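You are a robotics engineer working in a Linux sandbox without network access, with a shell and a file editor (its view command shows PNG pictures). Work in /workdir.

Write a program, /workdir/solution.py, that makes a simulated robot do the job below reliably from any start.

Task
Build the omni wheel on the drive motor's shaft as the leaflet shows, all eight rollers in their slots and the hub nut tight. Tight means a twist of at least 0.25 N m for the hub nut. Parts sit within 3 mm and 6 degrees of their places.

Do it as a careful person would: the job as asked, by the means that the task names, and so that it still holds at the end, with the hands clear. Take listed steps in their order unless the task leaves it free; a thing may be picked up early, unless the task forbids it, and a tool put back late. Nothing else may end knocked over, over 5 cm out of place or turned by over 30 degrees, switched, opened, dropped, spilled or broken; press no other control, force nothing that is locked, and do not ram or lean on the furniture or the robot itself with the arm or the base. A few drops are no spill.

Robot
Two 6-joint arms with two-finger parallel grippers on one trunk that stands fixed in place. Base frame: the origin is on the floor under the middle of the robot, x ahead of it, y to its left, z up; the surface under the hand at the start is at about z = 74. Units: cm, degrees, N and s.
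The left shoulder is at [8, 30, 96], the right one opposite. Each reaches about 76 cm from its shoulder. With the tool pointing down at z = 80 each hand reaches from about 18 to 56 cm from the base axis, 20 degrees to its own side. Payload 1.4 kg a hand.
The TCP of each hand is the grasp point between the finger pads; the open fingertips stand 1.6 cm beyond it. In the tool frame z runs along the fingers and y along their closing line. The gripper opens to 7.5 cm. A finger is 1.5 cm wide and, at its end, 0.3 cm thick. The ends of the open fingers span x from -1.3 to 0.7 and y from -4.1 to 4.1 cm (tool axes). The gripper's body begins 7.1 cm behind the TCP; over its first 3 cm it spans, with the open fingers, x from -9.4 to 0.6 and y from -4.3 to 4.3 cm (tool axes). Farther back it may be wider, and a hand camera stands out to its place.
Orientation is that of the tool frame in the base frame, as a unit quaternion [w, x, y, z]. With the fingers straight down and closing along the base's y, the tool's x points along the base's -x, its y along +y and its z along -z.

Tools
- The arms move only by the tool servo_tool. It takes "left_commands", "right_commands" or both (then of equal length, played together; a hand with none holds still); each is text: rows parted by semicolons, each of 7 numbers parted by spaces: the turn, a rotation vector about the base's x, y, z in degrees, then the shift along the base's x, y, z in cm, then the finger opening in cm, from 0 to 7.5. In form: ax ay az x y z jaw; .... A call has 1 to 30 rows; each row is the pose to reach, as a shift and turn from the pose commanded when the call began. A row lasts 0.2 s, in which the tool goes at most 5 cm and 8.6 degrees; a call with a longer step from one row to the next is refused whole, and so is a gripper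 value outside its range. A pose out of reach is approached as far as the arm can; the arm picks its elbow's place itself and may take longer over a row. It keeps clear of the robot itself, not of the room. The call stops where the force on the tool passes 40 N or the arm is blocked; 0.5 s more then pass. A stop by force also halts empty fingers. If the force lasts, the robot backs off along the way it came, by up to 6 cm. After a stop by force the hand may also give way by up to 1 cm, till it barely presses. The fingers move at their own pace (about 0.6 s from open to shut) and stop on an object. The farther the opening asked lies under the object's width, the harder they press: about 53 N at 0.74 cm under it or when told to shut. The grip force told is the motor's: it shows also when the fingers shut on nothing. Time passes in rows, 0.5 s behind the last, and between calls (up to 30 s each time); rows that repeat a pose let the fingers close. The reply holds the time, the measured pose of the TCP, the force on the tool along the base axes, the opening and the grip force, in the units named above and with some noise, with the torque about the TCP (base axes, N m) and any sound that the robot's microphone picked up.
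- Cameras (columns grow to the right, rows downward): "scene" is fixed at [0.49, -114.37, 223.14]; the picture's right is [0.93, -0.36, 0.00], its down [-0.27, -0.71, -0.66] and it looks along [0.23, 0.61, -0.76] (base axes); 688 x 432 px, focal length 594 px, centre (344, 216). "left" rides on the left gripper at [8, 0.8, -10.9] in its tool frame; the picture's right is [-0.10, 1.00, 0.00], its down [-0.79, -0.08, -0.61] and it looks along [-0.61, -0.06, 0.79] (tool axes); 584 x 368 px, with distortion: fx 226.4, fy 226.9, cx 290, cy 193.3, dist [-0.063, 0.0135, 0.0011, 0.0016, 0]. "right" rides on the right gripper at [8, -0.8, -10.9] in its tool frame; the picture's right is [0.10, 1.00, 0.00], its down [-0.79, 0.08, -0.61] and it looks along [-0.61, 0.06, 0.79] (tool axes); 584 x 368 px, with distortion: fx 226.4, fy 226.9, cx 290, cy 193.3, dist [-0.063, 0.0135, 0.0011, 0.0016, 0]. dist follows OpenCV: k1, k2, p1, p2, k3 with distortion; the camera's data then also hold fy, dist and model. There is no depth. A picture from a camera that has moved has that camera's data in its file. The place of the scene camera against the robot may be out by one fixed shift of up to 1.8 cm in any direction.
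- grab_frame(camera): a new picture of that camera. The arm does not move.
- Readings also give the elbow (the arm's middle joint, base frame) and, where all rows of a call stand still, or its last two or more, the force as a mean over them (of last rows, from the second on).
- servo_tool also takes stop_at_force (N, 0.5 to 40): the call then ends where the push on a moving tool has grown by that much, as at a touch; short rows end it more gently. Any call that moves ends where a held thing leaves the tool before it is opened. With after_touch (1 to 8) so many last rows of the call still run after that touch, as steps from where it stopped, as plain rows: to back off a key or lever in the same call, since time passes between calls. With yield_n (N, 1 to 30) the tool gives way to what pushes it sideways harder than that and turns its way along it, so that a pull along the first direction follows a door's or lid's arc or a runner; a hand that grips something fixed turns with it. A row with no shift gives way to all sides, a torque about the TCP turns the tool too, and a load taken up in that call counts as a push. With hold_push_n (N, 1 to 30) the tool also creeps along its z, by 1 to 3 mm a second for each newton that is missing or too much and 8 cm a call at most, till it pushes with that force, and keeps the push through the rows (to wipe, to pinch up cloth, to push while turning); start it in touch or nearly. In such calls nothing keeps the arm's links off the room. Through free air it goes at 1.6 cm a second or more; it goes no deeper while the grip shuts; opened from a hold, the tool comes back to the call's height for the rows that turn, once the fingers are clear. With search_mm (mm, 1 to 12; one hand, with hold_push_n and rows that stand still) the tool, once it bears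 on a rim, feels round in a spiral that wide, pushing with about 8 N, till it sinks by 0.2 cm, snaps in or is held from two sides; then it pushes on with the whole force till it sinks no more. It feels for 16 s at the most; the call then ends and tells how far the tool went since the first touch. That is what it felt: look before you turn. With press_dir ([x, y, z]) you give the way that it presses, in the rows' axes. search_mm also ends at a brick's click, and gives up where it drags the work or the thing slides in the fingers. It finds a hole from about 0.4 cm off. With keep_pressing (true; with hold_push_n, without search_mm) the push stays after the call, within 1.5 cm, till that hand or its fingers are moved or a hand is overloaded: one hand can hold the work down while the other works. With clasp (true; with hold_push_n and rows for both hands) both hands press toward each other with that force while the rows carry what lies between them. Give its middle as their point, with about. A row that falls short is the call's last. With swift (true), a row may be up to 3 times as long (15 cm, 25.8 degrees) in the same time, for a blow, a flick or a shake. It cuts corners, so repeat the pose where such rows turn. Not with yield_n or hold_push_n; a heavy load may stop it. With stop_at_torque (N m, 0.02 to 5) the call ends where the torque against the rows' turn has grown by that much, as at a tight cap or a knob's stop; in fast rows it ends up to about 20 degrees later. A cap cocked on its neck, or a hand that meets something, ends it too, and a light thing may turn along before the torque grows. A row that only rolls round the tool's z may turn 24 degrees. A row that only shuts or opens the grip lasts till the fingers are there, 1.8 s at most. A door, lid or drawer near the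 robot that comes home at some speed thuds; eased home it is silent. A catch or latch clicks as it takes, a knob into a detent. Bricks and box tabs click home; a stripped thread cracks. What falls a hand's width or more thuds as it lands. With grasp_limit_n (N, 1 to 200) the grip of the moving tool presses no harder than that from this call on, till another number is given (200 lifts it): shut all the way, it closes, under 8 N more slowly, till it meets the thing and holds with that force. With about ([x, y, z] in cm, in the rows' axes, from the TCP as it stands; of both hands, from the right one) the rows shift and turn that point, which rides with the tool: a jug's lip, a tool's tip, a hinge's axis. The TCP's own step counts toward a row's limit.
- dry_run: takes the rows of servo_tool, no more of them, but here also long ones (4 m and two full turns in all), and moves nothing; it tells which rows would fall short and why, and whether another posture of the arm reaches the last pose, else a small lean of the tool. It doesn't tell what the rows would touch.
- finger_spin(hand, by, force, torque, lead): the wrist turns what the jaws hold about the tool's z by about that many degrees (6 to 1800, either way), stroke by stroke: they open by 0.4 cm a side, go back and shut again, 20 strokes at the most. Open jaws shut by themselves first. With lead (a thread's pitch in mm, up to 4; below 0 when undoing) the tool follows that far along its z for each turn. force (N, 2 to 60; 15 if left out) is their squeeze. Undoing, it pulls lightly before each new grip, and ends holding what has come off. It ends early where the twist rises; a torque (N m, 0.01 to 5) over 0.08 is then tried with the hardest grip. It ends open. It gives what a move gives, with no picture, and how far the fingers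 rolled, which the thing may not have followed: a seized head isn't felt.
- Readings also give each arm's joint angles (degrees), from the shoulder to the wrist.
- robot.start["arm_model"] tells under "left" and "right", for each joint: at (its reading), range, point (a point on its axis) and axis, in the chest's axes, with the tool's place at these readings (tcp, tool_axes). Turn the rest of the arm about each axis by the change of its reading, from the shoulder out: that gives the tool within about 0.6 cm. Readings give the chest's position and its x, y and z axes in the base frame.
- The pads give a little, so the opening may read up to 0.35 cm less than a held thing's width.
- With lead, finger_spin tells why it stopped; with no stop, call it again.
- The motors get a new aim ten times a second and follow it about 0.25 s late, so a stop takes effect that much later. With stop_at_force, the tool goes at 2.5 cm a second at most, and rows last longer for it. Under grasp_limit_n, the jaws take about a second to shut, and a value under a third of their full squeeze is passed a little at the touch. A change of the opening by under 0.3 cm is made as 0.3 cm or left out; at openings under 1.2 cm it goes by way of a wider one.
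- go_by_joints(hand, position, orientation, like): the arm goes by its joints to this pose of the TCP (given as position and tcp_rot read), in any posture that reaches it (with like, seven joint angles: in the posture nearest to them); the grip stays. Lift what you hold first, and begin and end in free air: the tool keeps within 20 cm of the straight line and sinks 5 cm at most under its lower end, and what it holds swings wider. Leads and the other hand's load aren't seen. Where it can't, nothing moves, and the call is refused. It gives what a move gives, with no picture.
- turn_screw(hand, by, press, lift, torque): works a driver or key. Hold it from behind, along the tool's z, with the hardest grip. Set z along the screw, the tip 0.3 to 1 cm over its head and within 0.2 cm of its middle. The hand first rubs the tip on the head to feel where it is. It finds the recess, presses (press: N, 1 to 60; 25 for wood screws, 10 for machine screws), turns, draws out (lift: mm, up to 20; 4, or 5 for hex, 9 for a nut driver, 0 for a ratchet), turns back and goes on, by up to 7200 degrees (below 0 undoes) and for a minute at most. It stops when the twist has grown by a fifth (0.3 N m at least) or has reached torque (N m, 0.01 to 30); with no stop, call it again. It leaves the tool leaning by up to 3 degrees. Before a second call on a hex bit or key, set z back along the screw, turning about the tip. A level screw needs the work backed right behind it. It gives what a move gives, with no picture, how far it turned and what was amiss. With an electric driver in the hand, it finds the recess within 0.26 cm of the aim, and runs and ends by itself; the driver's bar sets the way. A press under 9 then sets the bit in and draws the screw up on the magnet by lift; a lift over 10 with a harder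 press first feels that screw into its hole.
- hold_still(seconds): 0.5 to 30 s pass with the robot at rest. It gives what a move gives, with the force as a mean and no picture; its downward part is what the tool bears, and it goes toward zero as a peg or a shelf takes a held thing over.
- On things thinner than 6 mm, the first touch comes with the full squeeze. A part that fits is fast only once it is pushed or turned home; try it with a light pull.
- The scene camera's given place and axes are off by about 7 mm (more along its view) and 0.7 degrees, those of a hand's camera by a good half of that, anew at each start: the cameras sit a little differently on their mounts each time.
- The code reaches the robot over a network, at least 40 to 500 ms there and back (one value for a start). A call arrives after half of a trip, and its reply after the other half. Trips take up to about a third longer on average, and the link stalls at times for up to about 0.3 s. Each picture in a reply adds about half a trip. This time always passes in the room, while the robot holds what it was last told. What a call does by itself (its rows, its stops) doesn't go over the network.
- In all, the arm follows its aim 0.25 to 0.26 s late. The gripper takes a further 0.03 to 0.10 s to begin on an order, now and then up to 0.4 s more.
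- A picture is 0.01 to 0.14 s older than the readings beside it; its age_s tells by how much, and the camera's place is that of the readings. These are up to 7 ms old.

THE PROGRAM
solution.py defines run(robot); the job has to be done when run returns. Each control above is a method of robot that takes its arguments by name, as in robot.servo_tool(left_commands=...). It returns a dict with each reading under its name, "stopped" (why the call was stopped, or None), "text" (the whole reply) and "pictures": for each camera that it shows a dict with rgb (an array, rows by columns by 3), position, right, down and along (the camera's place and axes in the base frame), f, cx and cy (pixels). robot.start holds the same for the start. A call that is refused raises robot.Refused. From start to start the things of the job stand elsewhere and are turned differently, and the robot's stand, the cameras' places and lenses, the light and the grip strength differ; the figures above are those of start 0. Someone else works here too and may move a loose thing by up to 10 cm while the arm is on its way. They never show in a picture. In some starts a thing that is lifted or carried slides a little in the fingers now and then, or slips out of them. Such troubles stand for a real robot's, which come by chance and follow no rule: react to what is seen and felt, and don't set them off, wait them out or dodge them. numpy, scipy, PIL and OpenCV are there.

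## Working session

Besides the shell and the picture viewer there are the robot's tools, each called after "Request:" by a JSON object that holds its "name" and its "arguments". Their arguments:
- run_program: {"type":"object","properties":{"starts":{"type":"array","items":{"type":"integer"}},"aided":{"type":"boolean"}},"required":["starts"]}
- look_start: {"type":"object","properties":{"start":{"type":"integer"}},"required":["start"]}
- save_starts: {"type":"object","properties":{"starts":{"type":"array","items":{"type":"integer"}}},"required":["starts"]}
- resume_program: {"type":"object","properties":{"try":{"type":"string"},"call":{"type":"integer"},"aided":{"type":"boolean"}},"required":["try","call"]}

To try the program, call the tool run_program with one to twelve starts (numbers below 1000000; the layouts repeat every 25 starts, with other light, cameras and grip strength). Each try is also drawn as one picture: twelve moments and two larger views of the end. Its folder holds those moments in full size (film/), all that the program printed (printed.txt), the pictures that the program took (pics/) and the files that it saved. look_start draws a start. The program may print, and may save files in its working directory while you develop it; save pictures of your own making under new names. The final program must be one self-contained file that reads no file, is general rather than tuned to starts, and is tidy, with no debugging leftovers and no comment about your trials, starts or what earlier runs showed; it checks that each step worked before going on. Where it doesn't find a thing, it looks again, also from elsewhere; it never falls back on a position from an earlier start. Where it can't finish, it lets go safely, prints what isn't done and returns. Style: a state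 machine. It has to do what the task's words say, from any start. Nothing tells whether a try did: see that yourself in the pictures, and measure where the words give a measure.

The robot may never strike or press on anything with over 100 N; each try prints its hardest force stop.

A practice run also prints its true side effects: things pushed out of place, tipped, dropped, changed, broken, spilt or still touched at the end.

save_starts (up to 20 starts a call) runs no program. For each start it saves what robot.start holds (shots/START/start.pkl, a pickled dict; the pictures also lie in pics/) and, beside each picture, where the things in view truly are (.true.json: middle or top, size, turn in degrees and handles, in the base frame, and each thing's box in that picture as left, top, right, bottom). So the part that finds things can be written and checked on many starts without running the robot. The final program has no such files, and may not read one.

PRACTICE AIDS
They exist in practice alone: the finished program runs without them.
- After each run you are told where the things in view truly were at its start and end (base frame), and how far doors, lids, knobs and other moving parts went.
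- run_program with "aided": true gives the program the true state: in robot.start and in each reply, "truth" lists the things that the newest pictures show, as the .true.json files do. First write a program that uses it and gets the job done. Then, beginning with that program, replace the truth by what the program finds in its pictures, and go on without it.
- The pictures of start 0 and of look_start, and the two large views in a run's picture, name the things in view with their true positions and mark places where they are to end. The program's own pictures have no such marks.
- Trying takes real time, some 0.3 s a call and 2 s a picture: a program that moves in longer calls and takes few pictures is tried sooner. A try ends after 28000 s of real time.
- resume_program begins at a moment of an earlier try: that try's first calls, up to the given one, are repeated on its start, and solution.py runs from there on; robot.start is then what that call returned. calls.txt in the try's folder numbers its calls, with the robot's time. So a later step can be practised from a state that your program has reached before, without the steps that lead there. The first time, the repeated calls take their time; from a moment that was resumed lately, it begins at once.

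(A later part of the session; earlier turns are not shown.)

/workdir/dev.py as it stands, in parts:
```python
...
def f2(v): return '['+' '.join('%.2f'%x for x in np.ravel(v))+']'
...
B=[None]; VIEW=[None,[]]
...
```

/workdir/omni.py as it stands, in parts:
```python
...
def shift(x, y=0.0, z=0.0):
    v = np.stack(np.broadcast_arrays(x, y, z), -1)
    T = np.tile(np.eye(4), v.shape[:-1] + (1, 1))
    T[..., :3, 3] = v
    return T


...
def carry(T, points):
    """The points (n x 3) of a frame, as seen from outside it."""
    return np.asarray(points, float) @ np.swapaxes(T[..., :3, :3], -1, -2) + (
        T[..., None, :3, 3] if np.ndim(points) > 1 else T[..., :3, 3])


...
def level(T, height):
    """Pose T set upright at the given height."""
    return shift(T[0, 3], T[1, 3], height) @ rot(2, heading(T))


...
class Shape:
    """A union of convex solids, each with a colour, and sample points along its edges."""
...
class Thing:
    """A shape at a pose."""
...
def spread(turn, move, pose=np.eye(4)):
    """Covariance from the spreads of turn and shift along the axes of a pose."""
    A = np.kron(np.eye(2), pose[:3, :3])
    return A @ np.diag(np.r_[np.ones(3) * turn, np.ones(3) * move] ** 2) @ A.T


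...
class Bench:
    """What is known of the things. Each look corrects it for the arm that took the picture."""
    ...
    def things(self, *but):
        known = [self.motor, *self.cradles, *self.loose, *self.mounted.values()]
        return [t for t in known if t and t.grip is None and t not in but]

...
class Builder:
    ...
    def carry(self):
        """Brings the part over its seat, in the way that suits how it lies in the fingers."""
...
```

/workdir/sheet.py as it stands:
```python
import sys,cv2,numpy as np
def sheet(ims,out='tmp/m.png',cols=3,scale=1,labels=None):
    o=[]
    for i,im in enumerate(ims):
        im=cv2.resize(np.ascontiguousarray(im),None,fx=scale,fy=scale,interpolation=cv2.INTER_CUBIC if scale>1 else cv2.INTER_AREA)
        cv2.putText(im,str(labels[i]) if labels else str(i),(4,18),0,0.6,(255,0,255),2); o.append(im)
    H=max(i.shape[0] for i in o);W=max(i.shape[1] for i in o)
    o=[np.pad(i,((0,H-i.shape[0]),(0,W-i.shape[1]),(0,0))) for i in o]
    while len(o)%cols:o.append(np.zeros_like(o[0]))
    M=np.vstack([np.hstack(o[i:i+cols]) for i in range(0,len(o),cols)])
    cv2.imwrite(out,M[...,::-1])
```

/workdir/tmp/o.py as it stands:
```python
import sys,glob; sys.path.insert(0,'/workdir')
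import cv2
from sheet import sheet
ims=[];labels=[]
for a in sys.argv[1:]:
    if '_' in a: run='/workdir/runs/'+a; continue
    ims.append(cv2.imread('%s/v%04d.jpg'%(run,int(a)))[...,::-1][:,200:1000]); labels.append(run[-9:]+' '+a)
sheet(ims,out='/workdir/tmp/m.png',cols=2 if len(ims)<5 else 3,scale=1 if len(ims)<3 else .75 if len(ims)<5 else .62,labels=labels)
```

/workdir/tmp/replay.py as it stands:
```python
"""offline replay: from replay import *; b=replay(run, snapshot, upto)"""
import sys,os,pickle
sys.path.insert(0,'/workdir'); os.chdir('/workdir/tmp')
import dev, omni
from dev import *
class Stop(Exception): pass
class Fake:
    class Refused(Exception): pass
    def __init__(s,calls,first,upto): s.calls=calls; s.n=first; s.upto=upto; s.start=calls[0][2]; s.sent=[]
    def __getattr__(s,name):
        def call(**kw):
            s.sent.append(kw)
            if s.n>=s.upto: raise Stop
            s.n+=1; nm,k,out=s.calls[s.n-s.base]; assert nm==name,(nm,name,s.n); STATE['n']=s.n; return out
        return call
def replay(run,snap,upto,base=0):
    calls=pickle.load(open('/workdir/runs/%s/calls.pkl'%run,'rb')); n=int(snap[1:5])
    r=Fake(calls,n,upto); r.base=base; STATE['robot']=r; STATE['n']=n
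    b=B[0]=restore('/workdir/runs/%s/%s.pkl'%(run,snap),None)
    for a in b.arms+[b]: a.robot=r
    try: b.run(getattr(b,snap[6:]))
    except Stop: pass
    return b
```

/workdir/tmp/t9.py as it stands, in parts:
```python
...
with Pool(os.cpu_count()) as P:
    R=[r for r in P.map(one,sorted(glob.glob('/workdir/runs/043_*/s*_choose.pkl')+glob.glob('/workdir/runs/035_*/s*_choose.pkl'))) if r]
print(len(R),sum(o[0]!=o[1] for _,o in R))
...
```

```bash
cd /workdir/tmp; python3 o.py 043_start109 72 76; grep -h -B3 "PRESS" ../runs/043_*/dev.txt | grep -A1 "fit .* motor" | grep -v "^--" | cut -c1-100 | paste - - | awk '{print $4,$5,$6,$7,$11,$12,$13,$16,$17,$18}';  cat /tmp/bash_jobs.1000/46131fa131ee/stdout
```

```text
q0.78 n95 e31 b-0.26 -0.14 -0.04 -0.30] off[0.02 0.09 0.04]
q0.81 n95 e41 b-0.26 0.01 0.04 -0.22] off[0.00 -0.07 0.06]
q0.75 n97 e60 b-0.35 0.01 0.04 -0.36] off[-0.00 -0.06 0.10]
q0.78 n97 e60 b-0.39 -0.12 0.02 -0.30] off[0.03 -0.12 0.03]
q0.75 n97 e53 b-0.38 -0.04 0.02 -0.22] off[0.07 -0.08 0.11]
q0.74 n100 e56 b-0.63 -0.03 0.02 -0.34] off[0.12 -0.13 0.23]
q0.75 n98 e36 b-0.39 0.02 0.03 -0.24] off[-0.01 -0.08 0.10]
q0.75 n100 e27 b0.22 0.20 0.05 -0.50] off[-0.29 -0.12 0.42]
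q0.73 n100 e47 b-0.20 -0.17 0.23 -0.24] off[0.04 -0.09 0.03]
q0.57 n110 e8 b0.40 -0.03 -0.08 -0.03] off[-0.39 -0.12 0.19]
q0.58 n108 e10 b0.56 0.08 -0.10 -0.02] off[-0.42 -0.12 0.23]
q0.59 n110 e10 b0.43 -0.01 -0.09 -0.00] off[-0.37 -0.11 0.18]
q0.76 n102 e51 b0.13 -0.23 0.13 0.07] seen off[-0.09 -0.04
q0.77 n96 e28 b0.00 -0.17 0.01 -0.39] off[-0.03 -0.04 0.13]
q0.58 n120 e7 b0.55 0.05 0.02 0.03] off[-0.31 -0.13 0.14]
379 419 2
```

View /workdir/tmp/m.png

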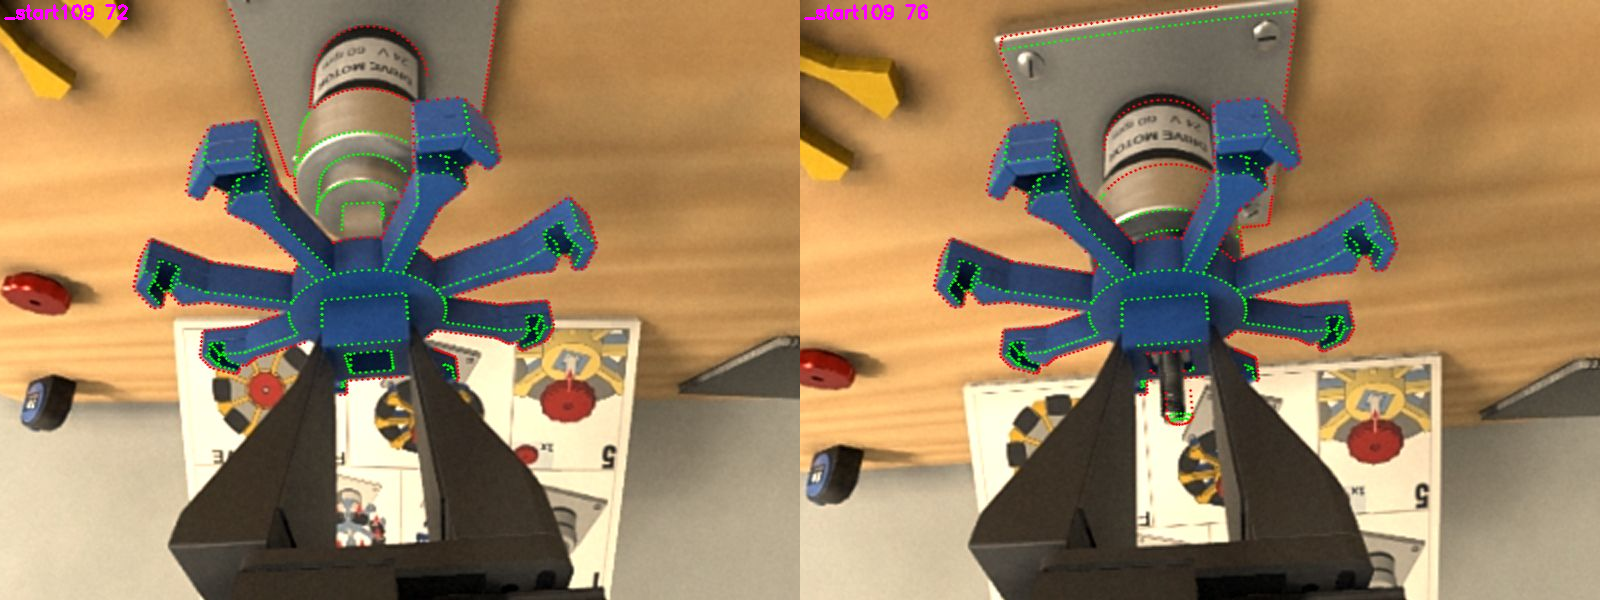

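```bash
sleep 420; cat /tmp/bash_jobs.1000/46131fa131ee/stdout; cat /tmp/bash_jobs.1000/46131fa131ee/rc
```

```text
379 419 2
266 27
r/runs/035_start15/s0125_choose.pkl [('r', 'roller 8', 4.2, 35, 0, 121), ('r', 'roller 8', 4.2, 35, 0, 121)]
r/runs/035_start15/s0135_choose.pkl [('l', 'roller 8', 5.0, 20, 0, -66), ('l', 'roller 8', 5.0, 20, 0, -66)]
r/runs/035_start22/s0083_choose.pkl [('r', 'roller 1', 9.5, 25, 15, -108), ('r', 'roller 1', 9.5, 25, 15, -108)]
r/runs/035_start24/s0124_choose.pkl [('l', 'roller 3', 0.1, 15, 0, -116), ('r', 'roller 1', 1.8, 20, 0, -119)]
r/runs/035_start24/s0148_choose.pkl [('l', 'roller 4', 0.1, 15, 0, -116), ('r', 'roller 1', 1.8, 20, 0, -119)]
r/runs/035_start24/s0180_choose.pkl [('l', 'roller 5', 0.0, 15, 0, -116), ('r', 'roller 1', 1.7, 20, 0, -119)]
/runs/043_start102/s0231_choose.pkl [('l', None, inf, 10, 36, -90), ('l', None, inf, 10, 36, -90)]
/runs/043_start102/s0420_choose.pkl [('l', None, inf, 10, 36, -134), ('l', None, inf, 10, 36, -134)]
/runs/043_start102/s0486_choose.pkl [('r', 'roller 8', 6.3, 30, 9, 100), ('r', 'roller 8', 6.3, 30, 9, 100)]
/runs/043_start102/s0502_choose.pkl [('r', 'roller 8', 8.1, 30, 6, -82), ('r', 'roller 8', 8.1, 30, 6, -82)]
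/runs/043_start102/s0563_choose.pkl [('l', 'nut', 0.0, 20, 0, -142), ('l', 'nut', 1.0, 0, 0, 68)]
/runs/043_start102/s0590_choose.pkl [('l', 'nut', 2.7, 20, 0, -136), ('l', 'nut', 3.6, 5, 0, 74)]
/runs/043_start109/s0204_choose.pkl [('l', 'roller 3', 0.0, 15, 0, -82), ('r', 'roller 1', 1.5, 20, 0, 87)]
/runs/043_start109/s0236_choose.pkl [('l', 'roller 4', 0.0, 15, 0, -84), ('r', 'roller 1', 1.8, 20, 0, 87)]
/runs/043_start109/s0272_choose.pkl [('l', 'roller 5', 0.0, 15, 0, -84), ('r', 'roller 1', 1.8, 20, 0, 87)]
/runs/043_start111/s0357_choose.pkl [('r', 'cover', 9.2, 35, 0, -153), ('r', 'cover', 9.2, 35, 0, -153)]
/runs/043_start111/s0365_choose.pkl [('r', 'cover', 6.0, 40, 0, -153), ('r', 'cover', 6.0, 40, 0, -153)]
/runs/043_start111/s0373_choose.pkl [('r', 'cover', 7.9, 40, 0, -153), ('r', 'cover', 7.9, 40, 0, -153)]
/runs/043_start113/s0067_choose.pkl [('l', 'roller 1', 4.4, 20, 12, -101), ('l', 'roller 1', 4.4, 20, 12, -101)]
0
```

```bash
cd /workdir/tmp; cat > t10.py <<'E'
from replay import *
import glob
def motor(stud,drop=False):
    S=[(c,k) for c,k in zip(MOTOR.corners,MOTOR.colours)]
    S[-1]=(S[-1][0],stud)
    return Shape('motor',S,90)
V=[MOTOR,motor(DARK),motor(WOOD)]
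_sw=Bench.see_wheel; OUT=[]
def sw(self,view):
    if not self.mounted and view.arm.held:
        b=B[0]; o=[]
        for sh in V:
            t=Thing(sh,self.motor.pose); prior=level(t.pose,TABLE)
            f=_b(view,[t],self.things(self.motor),shift([0,1,-1,0,0],[0,0,0,1,-1])@prior,spread([.5,.5,2],[.6,.6,.25]),GOOD_FIT)
            o.append('q%.2f e%3.0f %s'%(f.quality,f.evidence,f2(view.arm.held.place-carry(f.pose,[0,0,COLLAR]))))
        OUT.append(o)
    return _sw(self,view)
_b=dev._bf; Bench.see_wheel=sw
for run in sorted(glob.glob('/workdir/runs/043_*'))+sorted(glob.glob('/workdir/runs/035_*')):
    txt=open(run+'/dev.txt').read().split('\n')
    i=[k for k,l in enumerate(txt) if 'ENTER True' in l][0]; n=int([l for l in txt[i:] if ' fit ' in l][0].split()[1])
    snap=sorted(glob.glob(run+'/s*_seat.pkl'))[0]; OUT.clear()
    try: replay(run.split('/')[-1],os.path.basename(snap)[:-4],n)
    except AssertionError as e: print(run,'diverged'); continue
    print(run[-8:],' | '.join(OUT[-2])); print('    home',' | '.join(OUT[-1]))
E
python3 t10.py
```

```text
start100 q0.77 e 34 [-0.21 -0.11 3.08] | q0.77 e 34 [-0.21 -0.11 3.08] | q0.77 e 34 [-0.21 -0.11 3.08]
    home q0.78 e 31 [0.02 0.09 0.04] | q0.80 e 42 [0.03 0.02 0.03] | q0.80 e 56 [0.10 0.01 -0.13]
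start101 q0.77 e 51 [-0.16 0.19 3.06] | q0.77 e 51 [-0.16 0.19 3.06] | q0.77 e 51 [-0.16 0.19 3.06]
    home q0.81 e 41 [-0.00 -0.07 0.06] | q0.81 e 46 [-0.00 0.00 0.07] | q0.81 e 44 [0.07 0.03 -0.08]
start102 q0.77 e 70 [0.01 0.20 3.05] | q0.77 e 70 [0.01 0.20 3.05] | q0.77 e 70 [0.01 0.20 3.05]
    home q0.75 e 60 [-0.00 -0.06 0.10] | q0.77 e 64 [0.04 -0.02 0.04] | q0.75 e 58 [0.10 -0.02 -0.11]
start103 q0.77 e 66 [-0.03 0.00 3.07] | q0.77 e 66 [-0.03 0.00 3.07] | q0.77 e 66 [-0.03 0.00 3.07]
    home q0.78 e 60 [0.03 -0.12 0.03] | q0.78 e 64 [0.02 -0.06 0.04] | q0.78 e 56 [0.08 -0.05 -0.09]
start104 q0.75 e 55 [-0.11 0.21 3.05] | q0.75 e 55 [-0.11 0.21 3.05] | q0.75 e 55 [-0.11 0.21 3.05]
    home q0.75 e 53 [0.07 -0.08 0.11] | q0.80 e 60 [0.06 -0.01 0.12] | q0.82 e 57 [0.10 -0.01 0.04]
start105 q0.76 e 61 [-0.01 0.06 2.96] | q0.76 e 61 [-0.01 0.06 2.96] | q0.76 e 61 [-0.01 0.06 2.96]
    home q0.74 e 56 [0.12 -0.13 0.23] | q0.74 e 58 [0.08 -0.03 0.28] | q0.76 e 61 [0.14 -0.03 0.15]
start106 q0.77 e 59 [-0.03 0.17 3.06] | q0.77 e 59 [-0.03 0.17 3.06] | q0.77 e 59 [-0.03 0.17 3.06]
    home q0.75 e 36 [-0.02 -0.08 0.10] | q0.76 e 43 [-0.02 0.00 0.09] | q0.78 e 35 [0.01 0.01 0.03]
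start107 q0.63 e 57 [-0.13 0.16 3.05] | q0.63 e 57 [-0.13 0.16 3.05] | q0.63 e 57 [-0.13 0.16 3.05]
    home q0.75 e 27 [-0.29 -0.12 0.42] | q0.70 e 19 [-0.19 -0.04 0.25] | q0.77 e 23 [-0.23 -0.05 0.30]
start108 q0.73 e 48 [-0.14 -0.21 3.20] | q0.73 e 48 [-0.14 -0.21 3.20] | q0.73 e 48 [-0.14 -0.21 3.20]
    home q0.73 e 47 [0.04 -0.09 0.03] | q0.79 e 56 [0.04 -0.02 0.04] | q0.79 e 50 [0.03 0.01 0.02]
start109 q0.91 e 55 [-0.04 0.17 3.14] | q0.91 e 55 [-0.04 0.17 3.14] | q0.91 e 55 [-0.04 0.17 3.14]
    home q0.57 e  7 [-0.42 -0.12 0.21] | q0.58 e  8 [-0.42 -0.01 0.20] | q0.58 e  4 [-0.31 -0.04 0.08]
start111 q0.75 e 33 [-0.19 0.13 3.01] | q0.75 e 33 [-0.19 0.13 3.01] | q0.75 e 33 [-0.19 0.13 3.01]
    home q0.77 e 28 [-0.03 -0.04 0.13] | q0.80 e 33 [-0.01 0.01 0.09] | q0.81 e 25 [-0.04 0.03 0.09]
start113 q0.98 e 42 [-0.21 0.14 3.15] | q0.98 e 42 [-0.21 0.14 3.15] | q0.98 e 42 [-0.21 0.14 3.15]
    home q0.56 e  0 [-0.35 -0.11 0.20] | q0.63 e  9 [-0.27 -0.08 0.19] | q0.72 e 23 [-0.21 -0.06 0.20]
_start12 q0.73 e 58 [-0.10 0.20 3.13] | q0.73 e 58 [-0.10 0.20 3.13] | q0.73 e 58 [-0.10 0.20 3.13]
    home q0.78 e 58 [0.05 -0.12 0.01] | q0.78 e 60 [0.06 -0.05 0.01] | q0.79 e 56 [0.10 -0.04 -0.10]
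_start14 q0.59 e 50 [-0.19 0.16 3.10] | q0.59 e 50 [-0.19 0.16 3.10] | q0.59 e 50 [-0.19 0.16 3.10]
    home q0.65 e 12 [-0.32 -0.16 0.33] | q0.71 e 19 [-0.33 -0.05 0.29] | q0.76 e 26 [-0.29 -0.05 0.35]
_start15 q0.84 e 39 [-0.23 -0.19 3.13] | q0.84 e 39 [-0.23 -0.19 3.13] | q0.84 e 39 [-0.23 -0.19 3.13]
    home q0.69 e 23 [-0.16 0.02 0.15] | q0.67 e 21 [-0.13 0.04 0.13] | q0.73 e 22 [-0.26 0.01 0.30]
_start19 q0.73 e 57 [-0.10 0.11 3.15] | q0.73 e 57 [-0.10 0.11 3.15] | q0.73 e 57 [-0.10 0.11 3.15]
    home q0.74 e 54 [0.03 -0.06 0.01] | q0.78 e 60 [0.04 -0.02 0.00] | q0.80 e 63 [0.09 0.00 -0.12]
_start20 q0.74 e 59 [0.06 0.11 3.00] | q0.74 e 59 [0.06 0.11 3.00] | q0.74 e 59 [0.06 0.11 3.00]
    home q0.74 e 47 [0.02 -0.02 0.06] | q0.79 e 59 [0.04 -0.03 0.05] | q0.76 e 58 [0.08 0.01 -0.09]
_start21 q0.89 e 46 [-0.22 -0.17 2.98] | q0.89 e 46 [-0.22 -0.17 2.98] | q0.89 e 46 [-0.22 -0.17 2.98]
    home q0.59 e 10 [-0.40 0.10 0.24] | q0.59 e 13 [-0.40 0.02 0.22] | q0.63 e 12 [-0.26 0.00 0.03]
_start22 q0.94 e 54 [-0.20 0.19 3.10] | q0.94 e 54 [-0.20 0.19 3.10] | q0.94 e 54 [-0.20 0.19 3.10]
    home q0.79 e 38 [0.07 -0.06 -0.04] | q0.89 e 49 [0.12 -0.03 -0.09] | q0.93 e 45 [0.03 -0.05 -0.01]
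_start24 q0.95 e 69 [-0.25 -0.11 2.94] | q0.95 e 69 [-0.25 -0.11 2.94] | q0.95 e 69 [-0.25 -0.11 2.94]
    home q0.68 e 19 [-0.38 0.01 0.27] | q0.66 e 14 [-0.33 -0.01 0.24] | q0.74 e 20 [-0.42 0.04 0.30]
```

```bash
cd /workdir && cat build.sh && wc -l src/*.py && cat src/a_head.py src/b_shapes.py
```

```text
#!/bin/sh
cd /workdir && cat src/*.py > omni.py
  108 src/a_head.py
  183 src/b_shapes.py
  242 src/c_view.py
  243 src/d_arm.py
  225 src/e_bench.py
  264 src/f_plan.py
  484 src/g_task.py
 1749 total
"""Builds the omni wheel on the motor shaft: slotted half, eight rollers, cover, hub nut.

Everything is found with the hand cameras by fitting the parts' outlines to the pictures.
A survey calibrates both arms; every grasp and insertion is then corrected from a close look.
Units are cm, degrees and newtons; poses are 4x4 matrices, often stacked in arrays.
"""
from collections import Counter
from dataclasses import dataclass, replace
from functools import cached_property
from itertools import islice, product

import cv2
import numpy as np
from scipy.ndimage import gaussian_filter1d
from scipy.optimize import least_squares, linear_sum_assignment
from scipy.spatial import ConvexHull
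from scipy.spatial.transform import Rotation

TABLE = 74.0
BENCH = np.array([[21.0, -54.0], [73.0, 64.0]])   # the part of the table top that is searched


class Setback(Exception):
    """A step did not work; the state machine looks at things afresh and goes on."""


# ---------------------------------------------------------------- rigid geometry

def rot(axis, degrees):
    """Turn about axis 0, 1 or 2."""
    a = np.radians(degrees)
    T = np.tile(np.eye(4), np.shape(a) + (1, 1))
    i, j = (axis + 1) % 3, (axis + 2) % 3
    T[..., i, i] = T[..., j, j] = np.cos(a)
    T[..., j, i] = np.sin(a)
    T[..., i, j] = -np.sin(a)
    return T


def shift(x, y=0.0, z=0.0):
    v = np.stack(np.broadcast_arrays(x, y, z), -1)
    T = np.tile(np.eye(4), v.shape[:-1] + (1, 1))
    T[..., :3, 3] = v
    return T


def frame(R, p):
    T = shift(*p)
    T[:3, :3] = R
    return T


def inv(T):
    return np.linalg.inv(T)


def carry(T, points):
    """The points (n x 3) of a frame, as seen from outside it."""
    return np.asarray(points, float) @ np.swapaxes(T[..., :3, :3], -1, -2) + (
        T[..., None, :3, 3] if np.ndim(points) > 1 else T[..., :3, 3])


def norm(v):
    return np.linalg.norm(v, axis=-1)


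def unit(v):
    return v / np.maximum(norm(v), 1e-9)[..., None]


def gap(A, B):
    """Turn vector and shift that take pose B to pose A."""
    R = A[..., :3, :3] @ np.swapaxes(B[..., :3, :3], -1, -2)
    turn = Rotation.from_matrix(R.reshape(-1, 3, 3)).as_rotvec(degrees=True)
    return np.concatenate([turn.reshape(R.shape[:-1]), A[..., :3, 3] - B[..., :3, 3]], -1)


def nudge(T, step):
    """The inverse of gap: pose T turned about its own origin and shifted."""
    R = Rotation.from_rotvec(np.array(step[:3], float), degrees=True).as_matrix()
    return frame(R @ T[:3, :3], T[:3, 3] + step[3:6])


def heading(T):
    return np.degrees(np.arctan2(T[..., 1, 0], T[..., 0, 0]))


def tilt(T):
    return np.degrees(np.arccos(np.clip(T[..., 2, 2], -1, 1)))


def level(T, height):
    """Pose T set upright at the given height."""
    return shift(T[0, 3], T[1, 3], height) @ rot(2, heading(T))


def unrolled(T):
    """Pose T turned about its x till its y is level."""
    return T @ rot(0, np.degrees(np.arctan2(-T[2, 1], T[2, 2])))


def wrap(angle, period=360.0):
    return (angle + period / 2) % period - period / 2


UP = np.array([0, 0, 1.0])
DOWN = rot(1, 180.0)      # the tool pointing down
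OVER = rot(0, 180.0)      # a part upside down


# ---------------------------------------------------------------- shapes of the things

WOOD, BLUE, YELLOW, RED, GREY, DARK, STEEL = range(7)
COLOURS = np.array([[150, 112, 68], [25, 55, 115], [150, 120, 14], [130, 20, 17],
                    [105, 105, 107], [40, 40, 40], [125, 125, 125]], float)


class Shape:
    """A union of convex solids, each with a colour, and sample points along its edges."""

    def __init__(self, name, solids, period=360.0):
        self.name, self.period = name, period      # it looks the same after a turn by the period
        self.corners = [np.asarray(corners, float) for corners, _ in solids]
        self.colours = np.array([colour for _, colour in solids])
        self.middles = np.array([c.mean(0) for c in self.corners])
        self.radii = np.array([norm(c - m).max() for c, m in zip(self.corners, self.middles)])
        self.low, self.high = np.vstack(self.corners).min(0), np.vstack(self.corners).max(0)
        self.radius = norm(np.vstack(self.corners)).max()
        self.planes, samples = [], []
        for corners in self.corners:
            hull = ConvexHull(corners)
            faces = hull.equations
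            self.planes.append(faces[np.unique(faces.round(4) + 0.0, axis=0, return_index=True)[1]])
            for i, j in product(range(len(faces)), range(3)):
                other = hull.neighbors[i, j]
                if other > i and faces[i, :3] @ faces[other, :3] < 0.99995:
                    a, b = corners[np.delete(hull.simplices[i], j)]
                    length = norm(b - a)
                    count = max(1, round(length / 0.2))
                    samples += [(*a + (b - a) * (k + 0.5) / count, *(b - a) / length, *faces[i, :3],
                                 *faces[other, :3], length / count) for k in range(count)]
        self.edges = self.real_edges(np.array(samples))

    def real_edges(self, edges):
        """Drops the samples on seams between the solids."""
        point, along, first, second = (edges[:, None, k:k + 3] for k in (0, 3, 6, 9))
        angle = (np.arange(16)[:, None] + 0.37) * np.pi / 8
        ring = point + 0.012 * (np.cos(angle) * first + np.sin(angle) * np.cross(along, first))
        filled = (self.distance(ring.reshape(-1, 3), 0.01) < 1e-4).reshape(-1, 16).sum(1)
        smooth = (first * second).sum((1, 2)) > 0.9
        return edges[np.where(smooth, filled <= 8, (filled <= 7) | ((filled >= 10) & (filled <= 14)))]

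    def distance(self, points, reach):
        """A lower bound of the points' signed distance from the shape, good up to reach."""
        result = np.ones(len(points)) * reach
        near = np.flatnonzero(np.maximum(self.low - points, points - self.high).max(1) < reach)
        for planes, middle, radius in zip(self.planes, self.middles, self.radii):
            i = near[norm(points[near] - middle) < radius + np.maximum(result[near], 0)]
            result[i] = np.minimum(result[i], (points[i] @ planes[:, :3].T + planes[:, 3]).max(1))
        return result

    def cast(self, origin, rays):
        """Depth, colour and surface normal where rays from the origin first meet the shape."""
        depth, colour, normal = np.full(len(rays), np.inf), np.full(len(rays), WOOD), np.zeros_like(rays)
        offset = self.middles - origin
        near = (offset ** 2).sum(1) - (rays @ offset.T) ** 2 < self.radii ** 2
        for k in np.flatnonzero(near.any(0)):
            i, planes = np.flatnonzero(near[:, k]), self.planes[k]
            slope = rays[i] @ planes[:, :3].T + 1e-12
            reach = -(planes[:, :3] @ origin + planes[:, 3]) / slope
            entries = np.where(slope < 0, reach, -np.inf)
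            enter, leave = entries.max(1), np.where(slope > 0, reach, np.inf).min(1)
            hit = (enter > 0) & (enter < leave) & (enter < depth[i])
            i = i[hit]
            depth[i], colour[i], normal[i] = enter[hit], self.colours[k], planes[entries[hit].argmax(1), :3]
        return depth, colour, normal


def prism(outline, bottom, top):
    return np.array([[x, y, z] for z in (bottom, top) for x, y in outline], float)


def box(x0, x1, y0, y1, bottom, top):
    return prism([(x0, y0), (x1, y0), (x1, y1), (x0, y1)], bottom, top)


def lathe(*profile, sides=32):
    angles = np.arange(sides) * 2 * np.pi / sides
    return np.array([[r * np.cos(a), r * np.sin(a), z] for r, z in profile for a in angles])


def around(solids, count, colour):
    return [(carry(rot(2, 360 * k / count), solid), colour) for k in range(count) for solid in solids]


def wheel_solids(colour, hole, hub, spoke, heads):
    """A hub with a square hole and eight spokes; heads lists the steps of their ends: from, to, height."""
    arc = [(2.61 * np.cos(a), 2.61 * np.sin(a)) for a in np.linspace(-np.pi / 4, np.pi / 4, 11)]
    slope = np.tan(np.pi / 8)
    arms = [carry(rot(2, 22.5), box(2.5, 5.6, -0.3, 0.3, 0, spoke))]
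    arms += [prism([(a, 1.7), (b, 1.7), (b, b * slope), (a, a * slope)], 0, height) * [1, side, 1]
             for a, b, height in heads for side in (1, -1)]
    return around([prism([(hole, -hole), *arc, (hole, hole)], 0, hub)], 4, colour) + around(arms, 8, colour)


def cradle_solids():
    notches = [-9] + [y + d for y in CRADLE_SEATS[:, 1, 3] for d in (-0.32, 0.32)] + [9]
    wall = [box(1.7, 2.49, -9, 9, 0.6, 1.92)]
    wall += [box(1.7, 2.49, a, b, 1.92, 2.32) for a, b in zip(notches[::2], notches[1::2])]
    return [(box(-3.01, 3.01, -9, 9, 0, 0.6), GREY)] + around(wall, 2, GREY)


def roller_solids():
    """The barrel is a hair under size, as dark things look in a picture."""
    barrel = lathe(*[(1.285 - 0.17 * f * f, 1.535 * f) for f in np.linspace(-1, 1, 7)], sides=24)
    solids = [(barrel, DARK), (lathe((0.65, -1.66), (0.65, 1.66), sides=16), STEEL),
              (lathe((0.25, -2.15), (0.25, 2.15), sides=16), STEEL)]
    return [(corners[:, [2, 0, 1]], colour) for corners, colour in solids]


def nut_solids():
    angles = np.radians(7.5 * np.arange(-2, 3))
    lobe, hole = np.c_[np.cos(angles), np.sin(angles)], [(0.41, 0.11), (0.41, -0.11)]
    rim = [prism([*hole, *lobe * (np.c_[[2.22, 2.31, 2.4, 2.31, 2.22]] - bevel)], 0.55, NUT_HEIGHT - 0.1 + bevel)
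           for bevel in (0, 0.1)]
    return around([np.vstack(rim), prism([*hole, *lobe[::2] * 1.65], 0, 0.55)], 12, RED)


def finger_solids(side):
    sections = [[(x, side * y, z) for x in (back, front) for y in (0.024, 0.024 + thickness)]
                for z, back, front, thickness in FINGER_SECTIONS]
    return [(np.array(a + b), DARK) for a, b in zip(sections, sections[1:])]


COLLAR, SQUARE_TOP, STUD_TOP = 7.8, 10.38, 12.68      # heights on the motor
HUB, BOSS_TOP, COVER_HEIGHT, NUT_HEIGHT = 1.17, 2.8, 1.76, 1.75
FINGER_SECTIONS = np.array([(1.6, -0.67, 0.636, 0.277), (-0.8, -2.37, 0.566, 0.712), (-5.3, -5.14, 0.765, 2.37)])
CRADLE_SEATS = shift(0, (np.arange(4) - 1.5) * 4.6, 2.13)
SLOTS = rot(2, 45.0 * np.arange(8)) @ shift(6.0, 0, 0.85) @ rot(2, 90.0)     # a roller's axis is its x

MOTOR = Shape('motor', [
    (box(-4.93, 4.93, -4.93, 4.93, 0, 0.8), GREY), (lathe((2.44, 0.8), (2.44, 4.58)), DARK),
    (lathe((2.7, 4.58), (2.7, 6.6)), STEEL), (lathe((1.77, 6.6), (1.77, COLLAR)), STEEL),
    (np.vstack([box(-0.7, 0.7, -0.7, 0.7, COLLAR, SQUARE_TOP - 0.15),
                box(-0.56, 0.56, -0.56, 0.56, COLLAR, SQUARE_TOP)]), STEEL),
    (lathe((0.4, SQUARE_TOP), (0.4, STUD_TOP - 0.12), (0.29, STUD_TOP), sides=20), STEEL)], 90)
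HALF = Shape('slotted half', [
    *wheel_solids(BLUE, 0.715, HUB, 1.12, [(4.59, 5.72, 1.12), (5.72, 6.29, 0.6), (6.29, 6.65, 1.12)]),
    *around([prism([(0.715, -0.715), (1.3, -1.3), (1.3, 1.3), (0.715, 0.715)], HUB, BOSS_TOP)], 4, BLUE)], 90)
COVER = Shape('cover', wheel_solids(YELLOW, 1.32, COVER_HEIGHT, 0.78, [(4.59, 6.65, 0.78)]), 90)
NUT = Shape('hub nut', nut_solids(), 30)
ROLLER = Shape('roller', roller_solids(), 180)
CRADLE = Shape('cradle', cradle_solids(), 180)
FINGERS = [Shape('finger', finger_solids(side)) for side in (1, -1)]
PALM = box(-9.4, 1.8, -7.2, 7.2, -11.0, -5.0)


class Thing:
    """A shape at a pose."""

    def __init__(self, shape, pose):
        self.shape, self.pose = shape, pose
        self.grip = None        # its pose in the tool's frame while it is held
        self.cradle = None      # the cradle that a roller lies in

    @property
    def place(self):
        return self.pose[:3, 3]

    @property
    def table_height(self):
        """The height of its origin when it lies level on the table."""
        return TABLE - self.shape.low[2]

    @property
    def overturned(self):
        return self.pose[2, 2] < 0

    def moved(self, motion):
        return Thing(self.shape, motion @ self.pose)


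def cast(things, origin, rays):
    """Depth, colour and surface normal of what the rays meet first."""
    depth, colour, normal = np.full(len(rays), np.inf), np.full(len(rays), WOOD), np.zeros_like(rays)
    for thing in things:
        R = thing.pose[:3, :3]
        d, c, n = thing.shape.cast((origin - thing.place) @ R, rays @ R)
        first = d < depth
        depth[first], colour[first], normal[first] = d[first], c[first], n[first] @ R.T
    return depth, colour, normal
```

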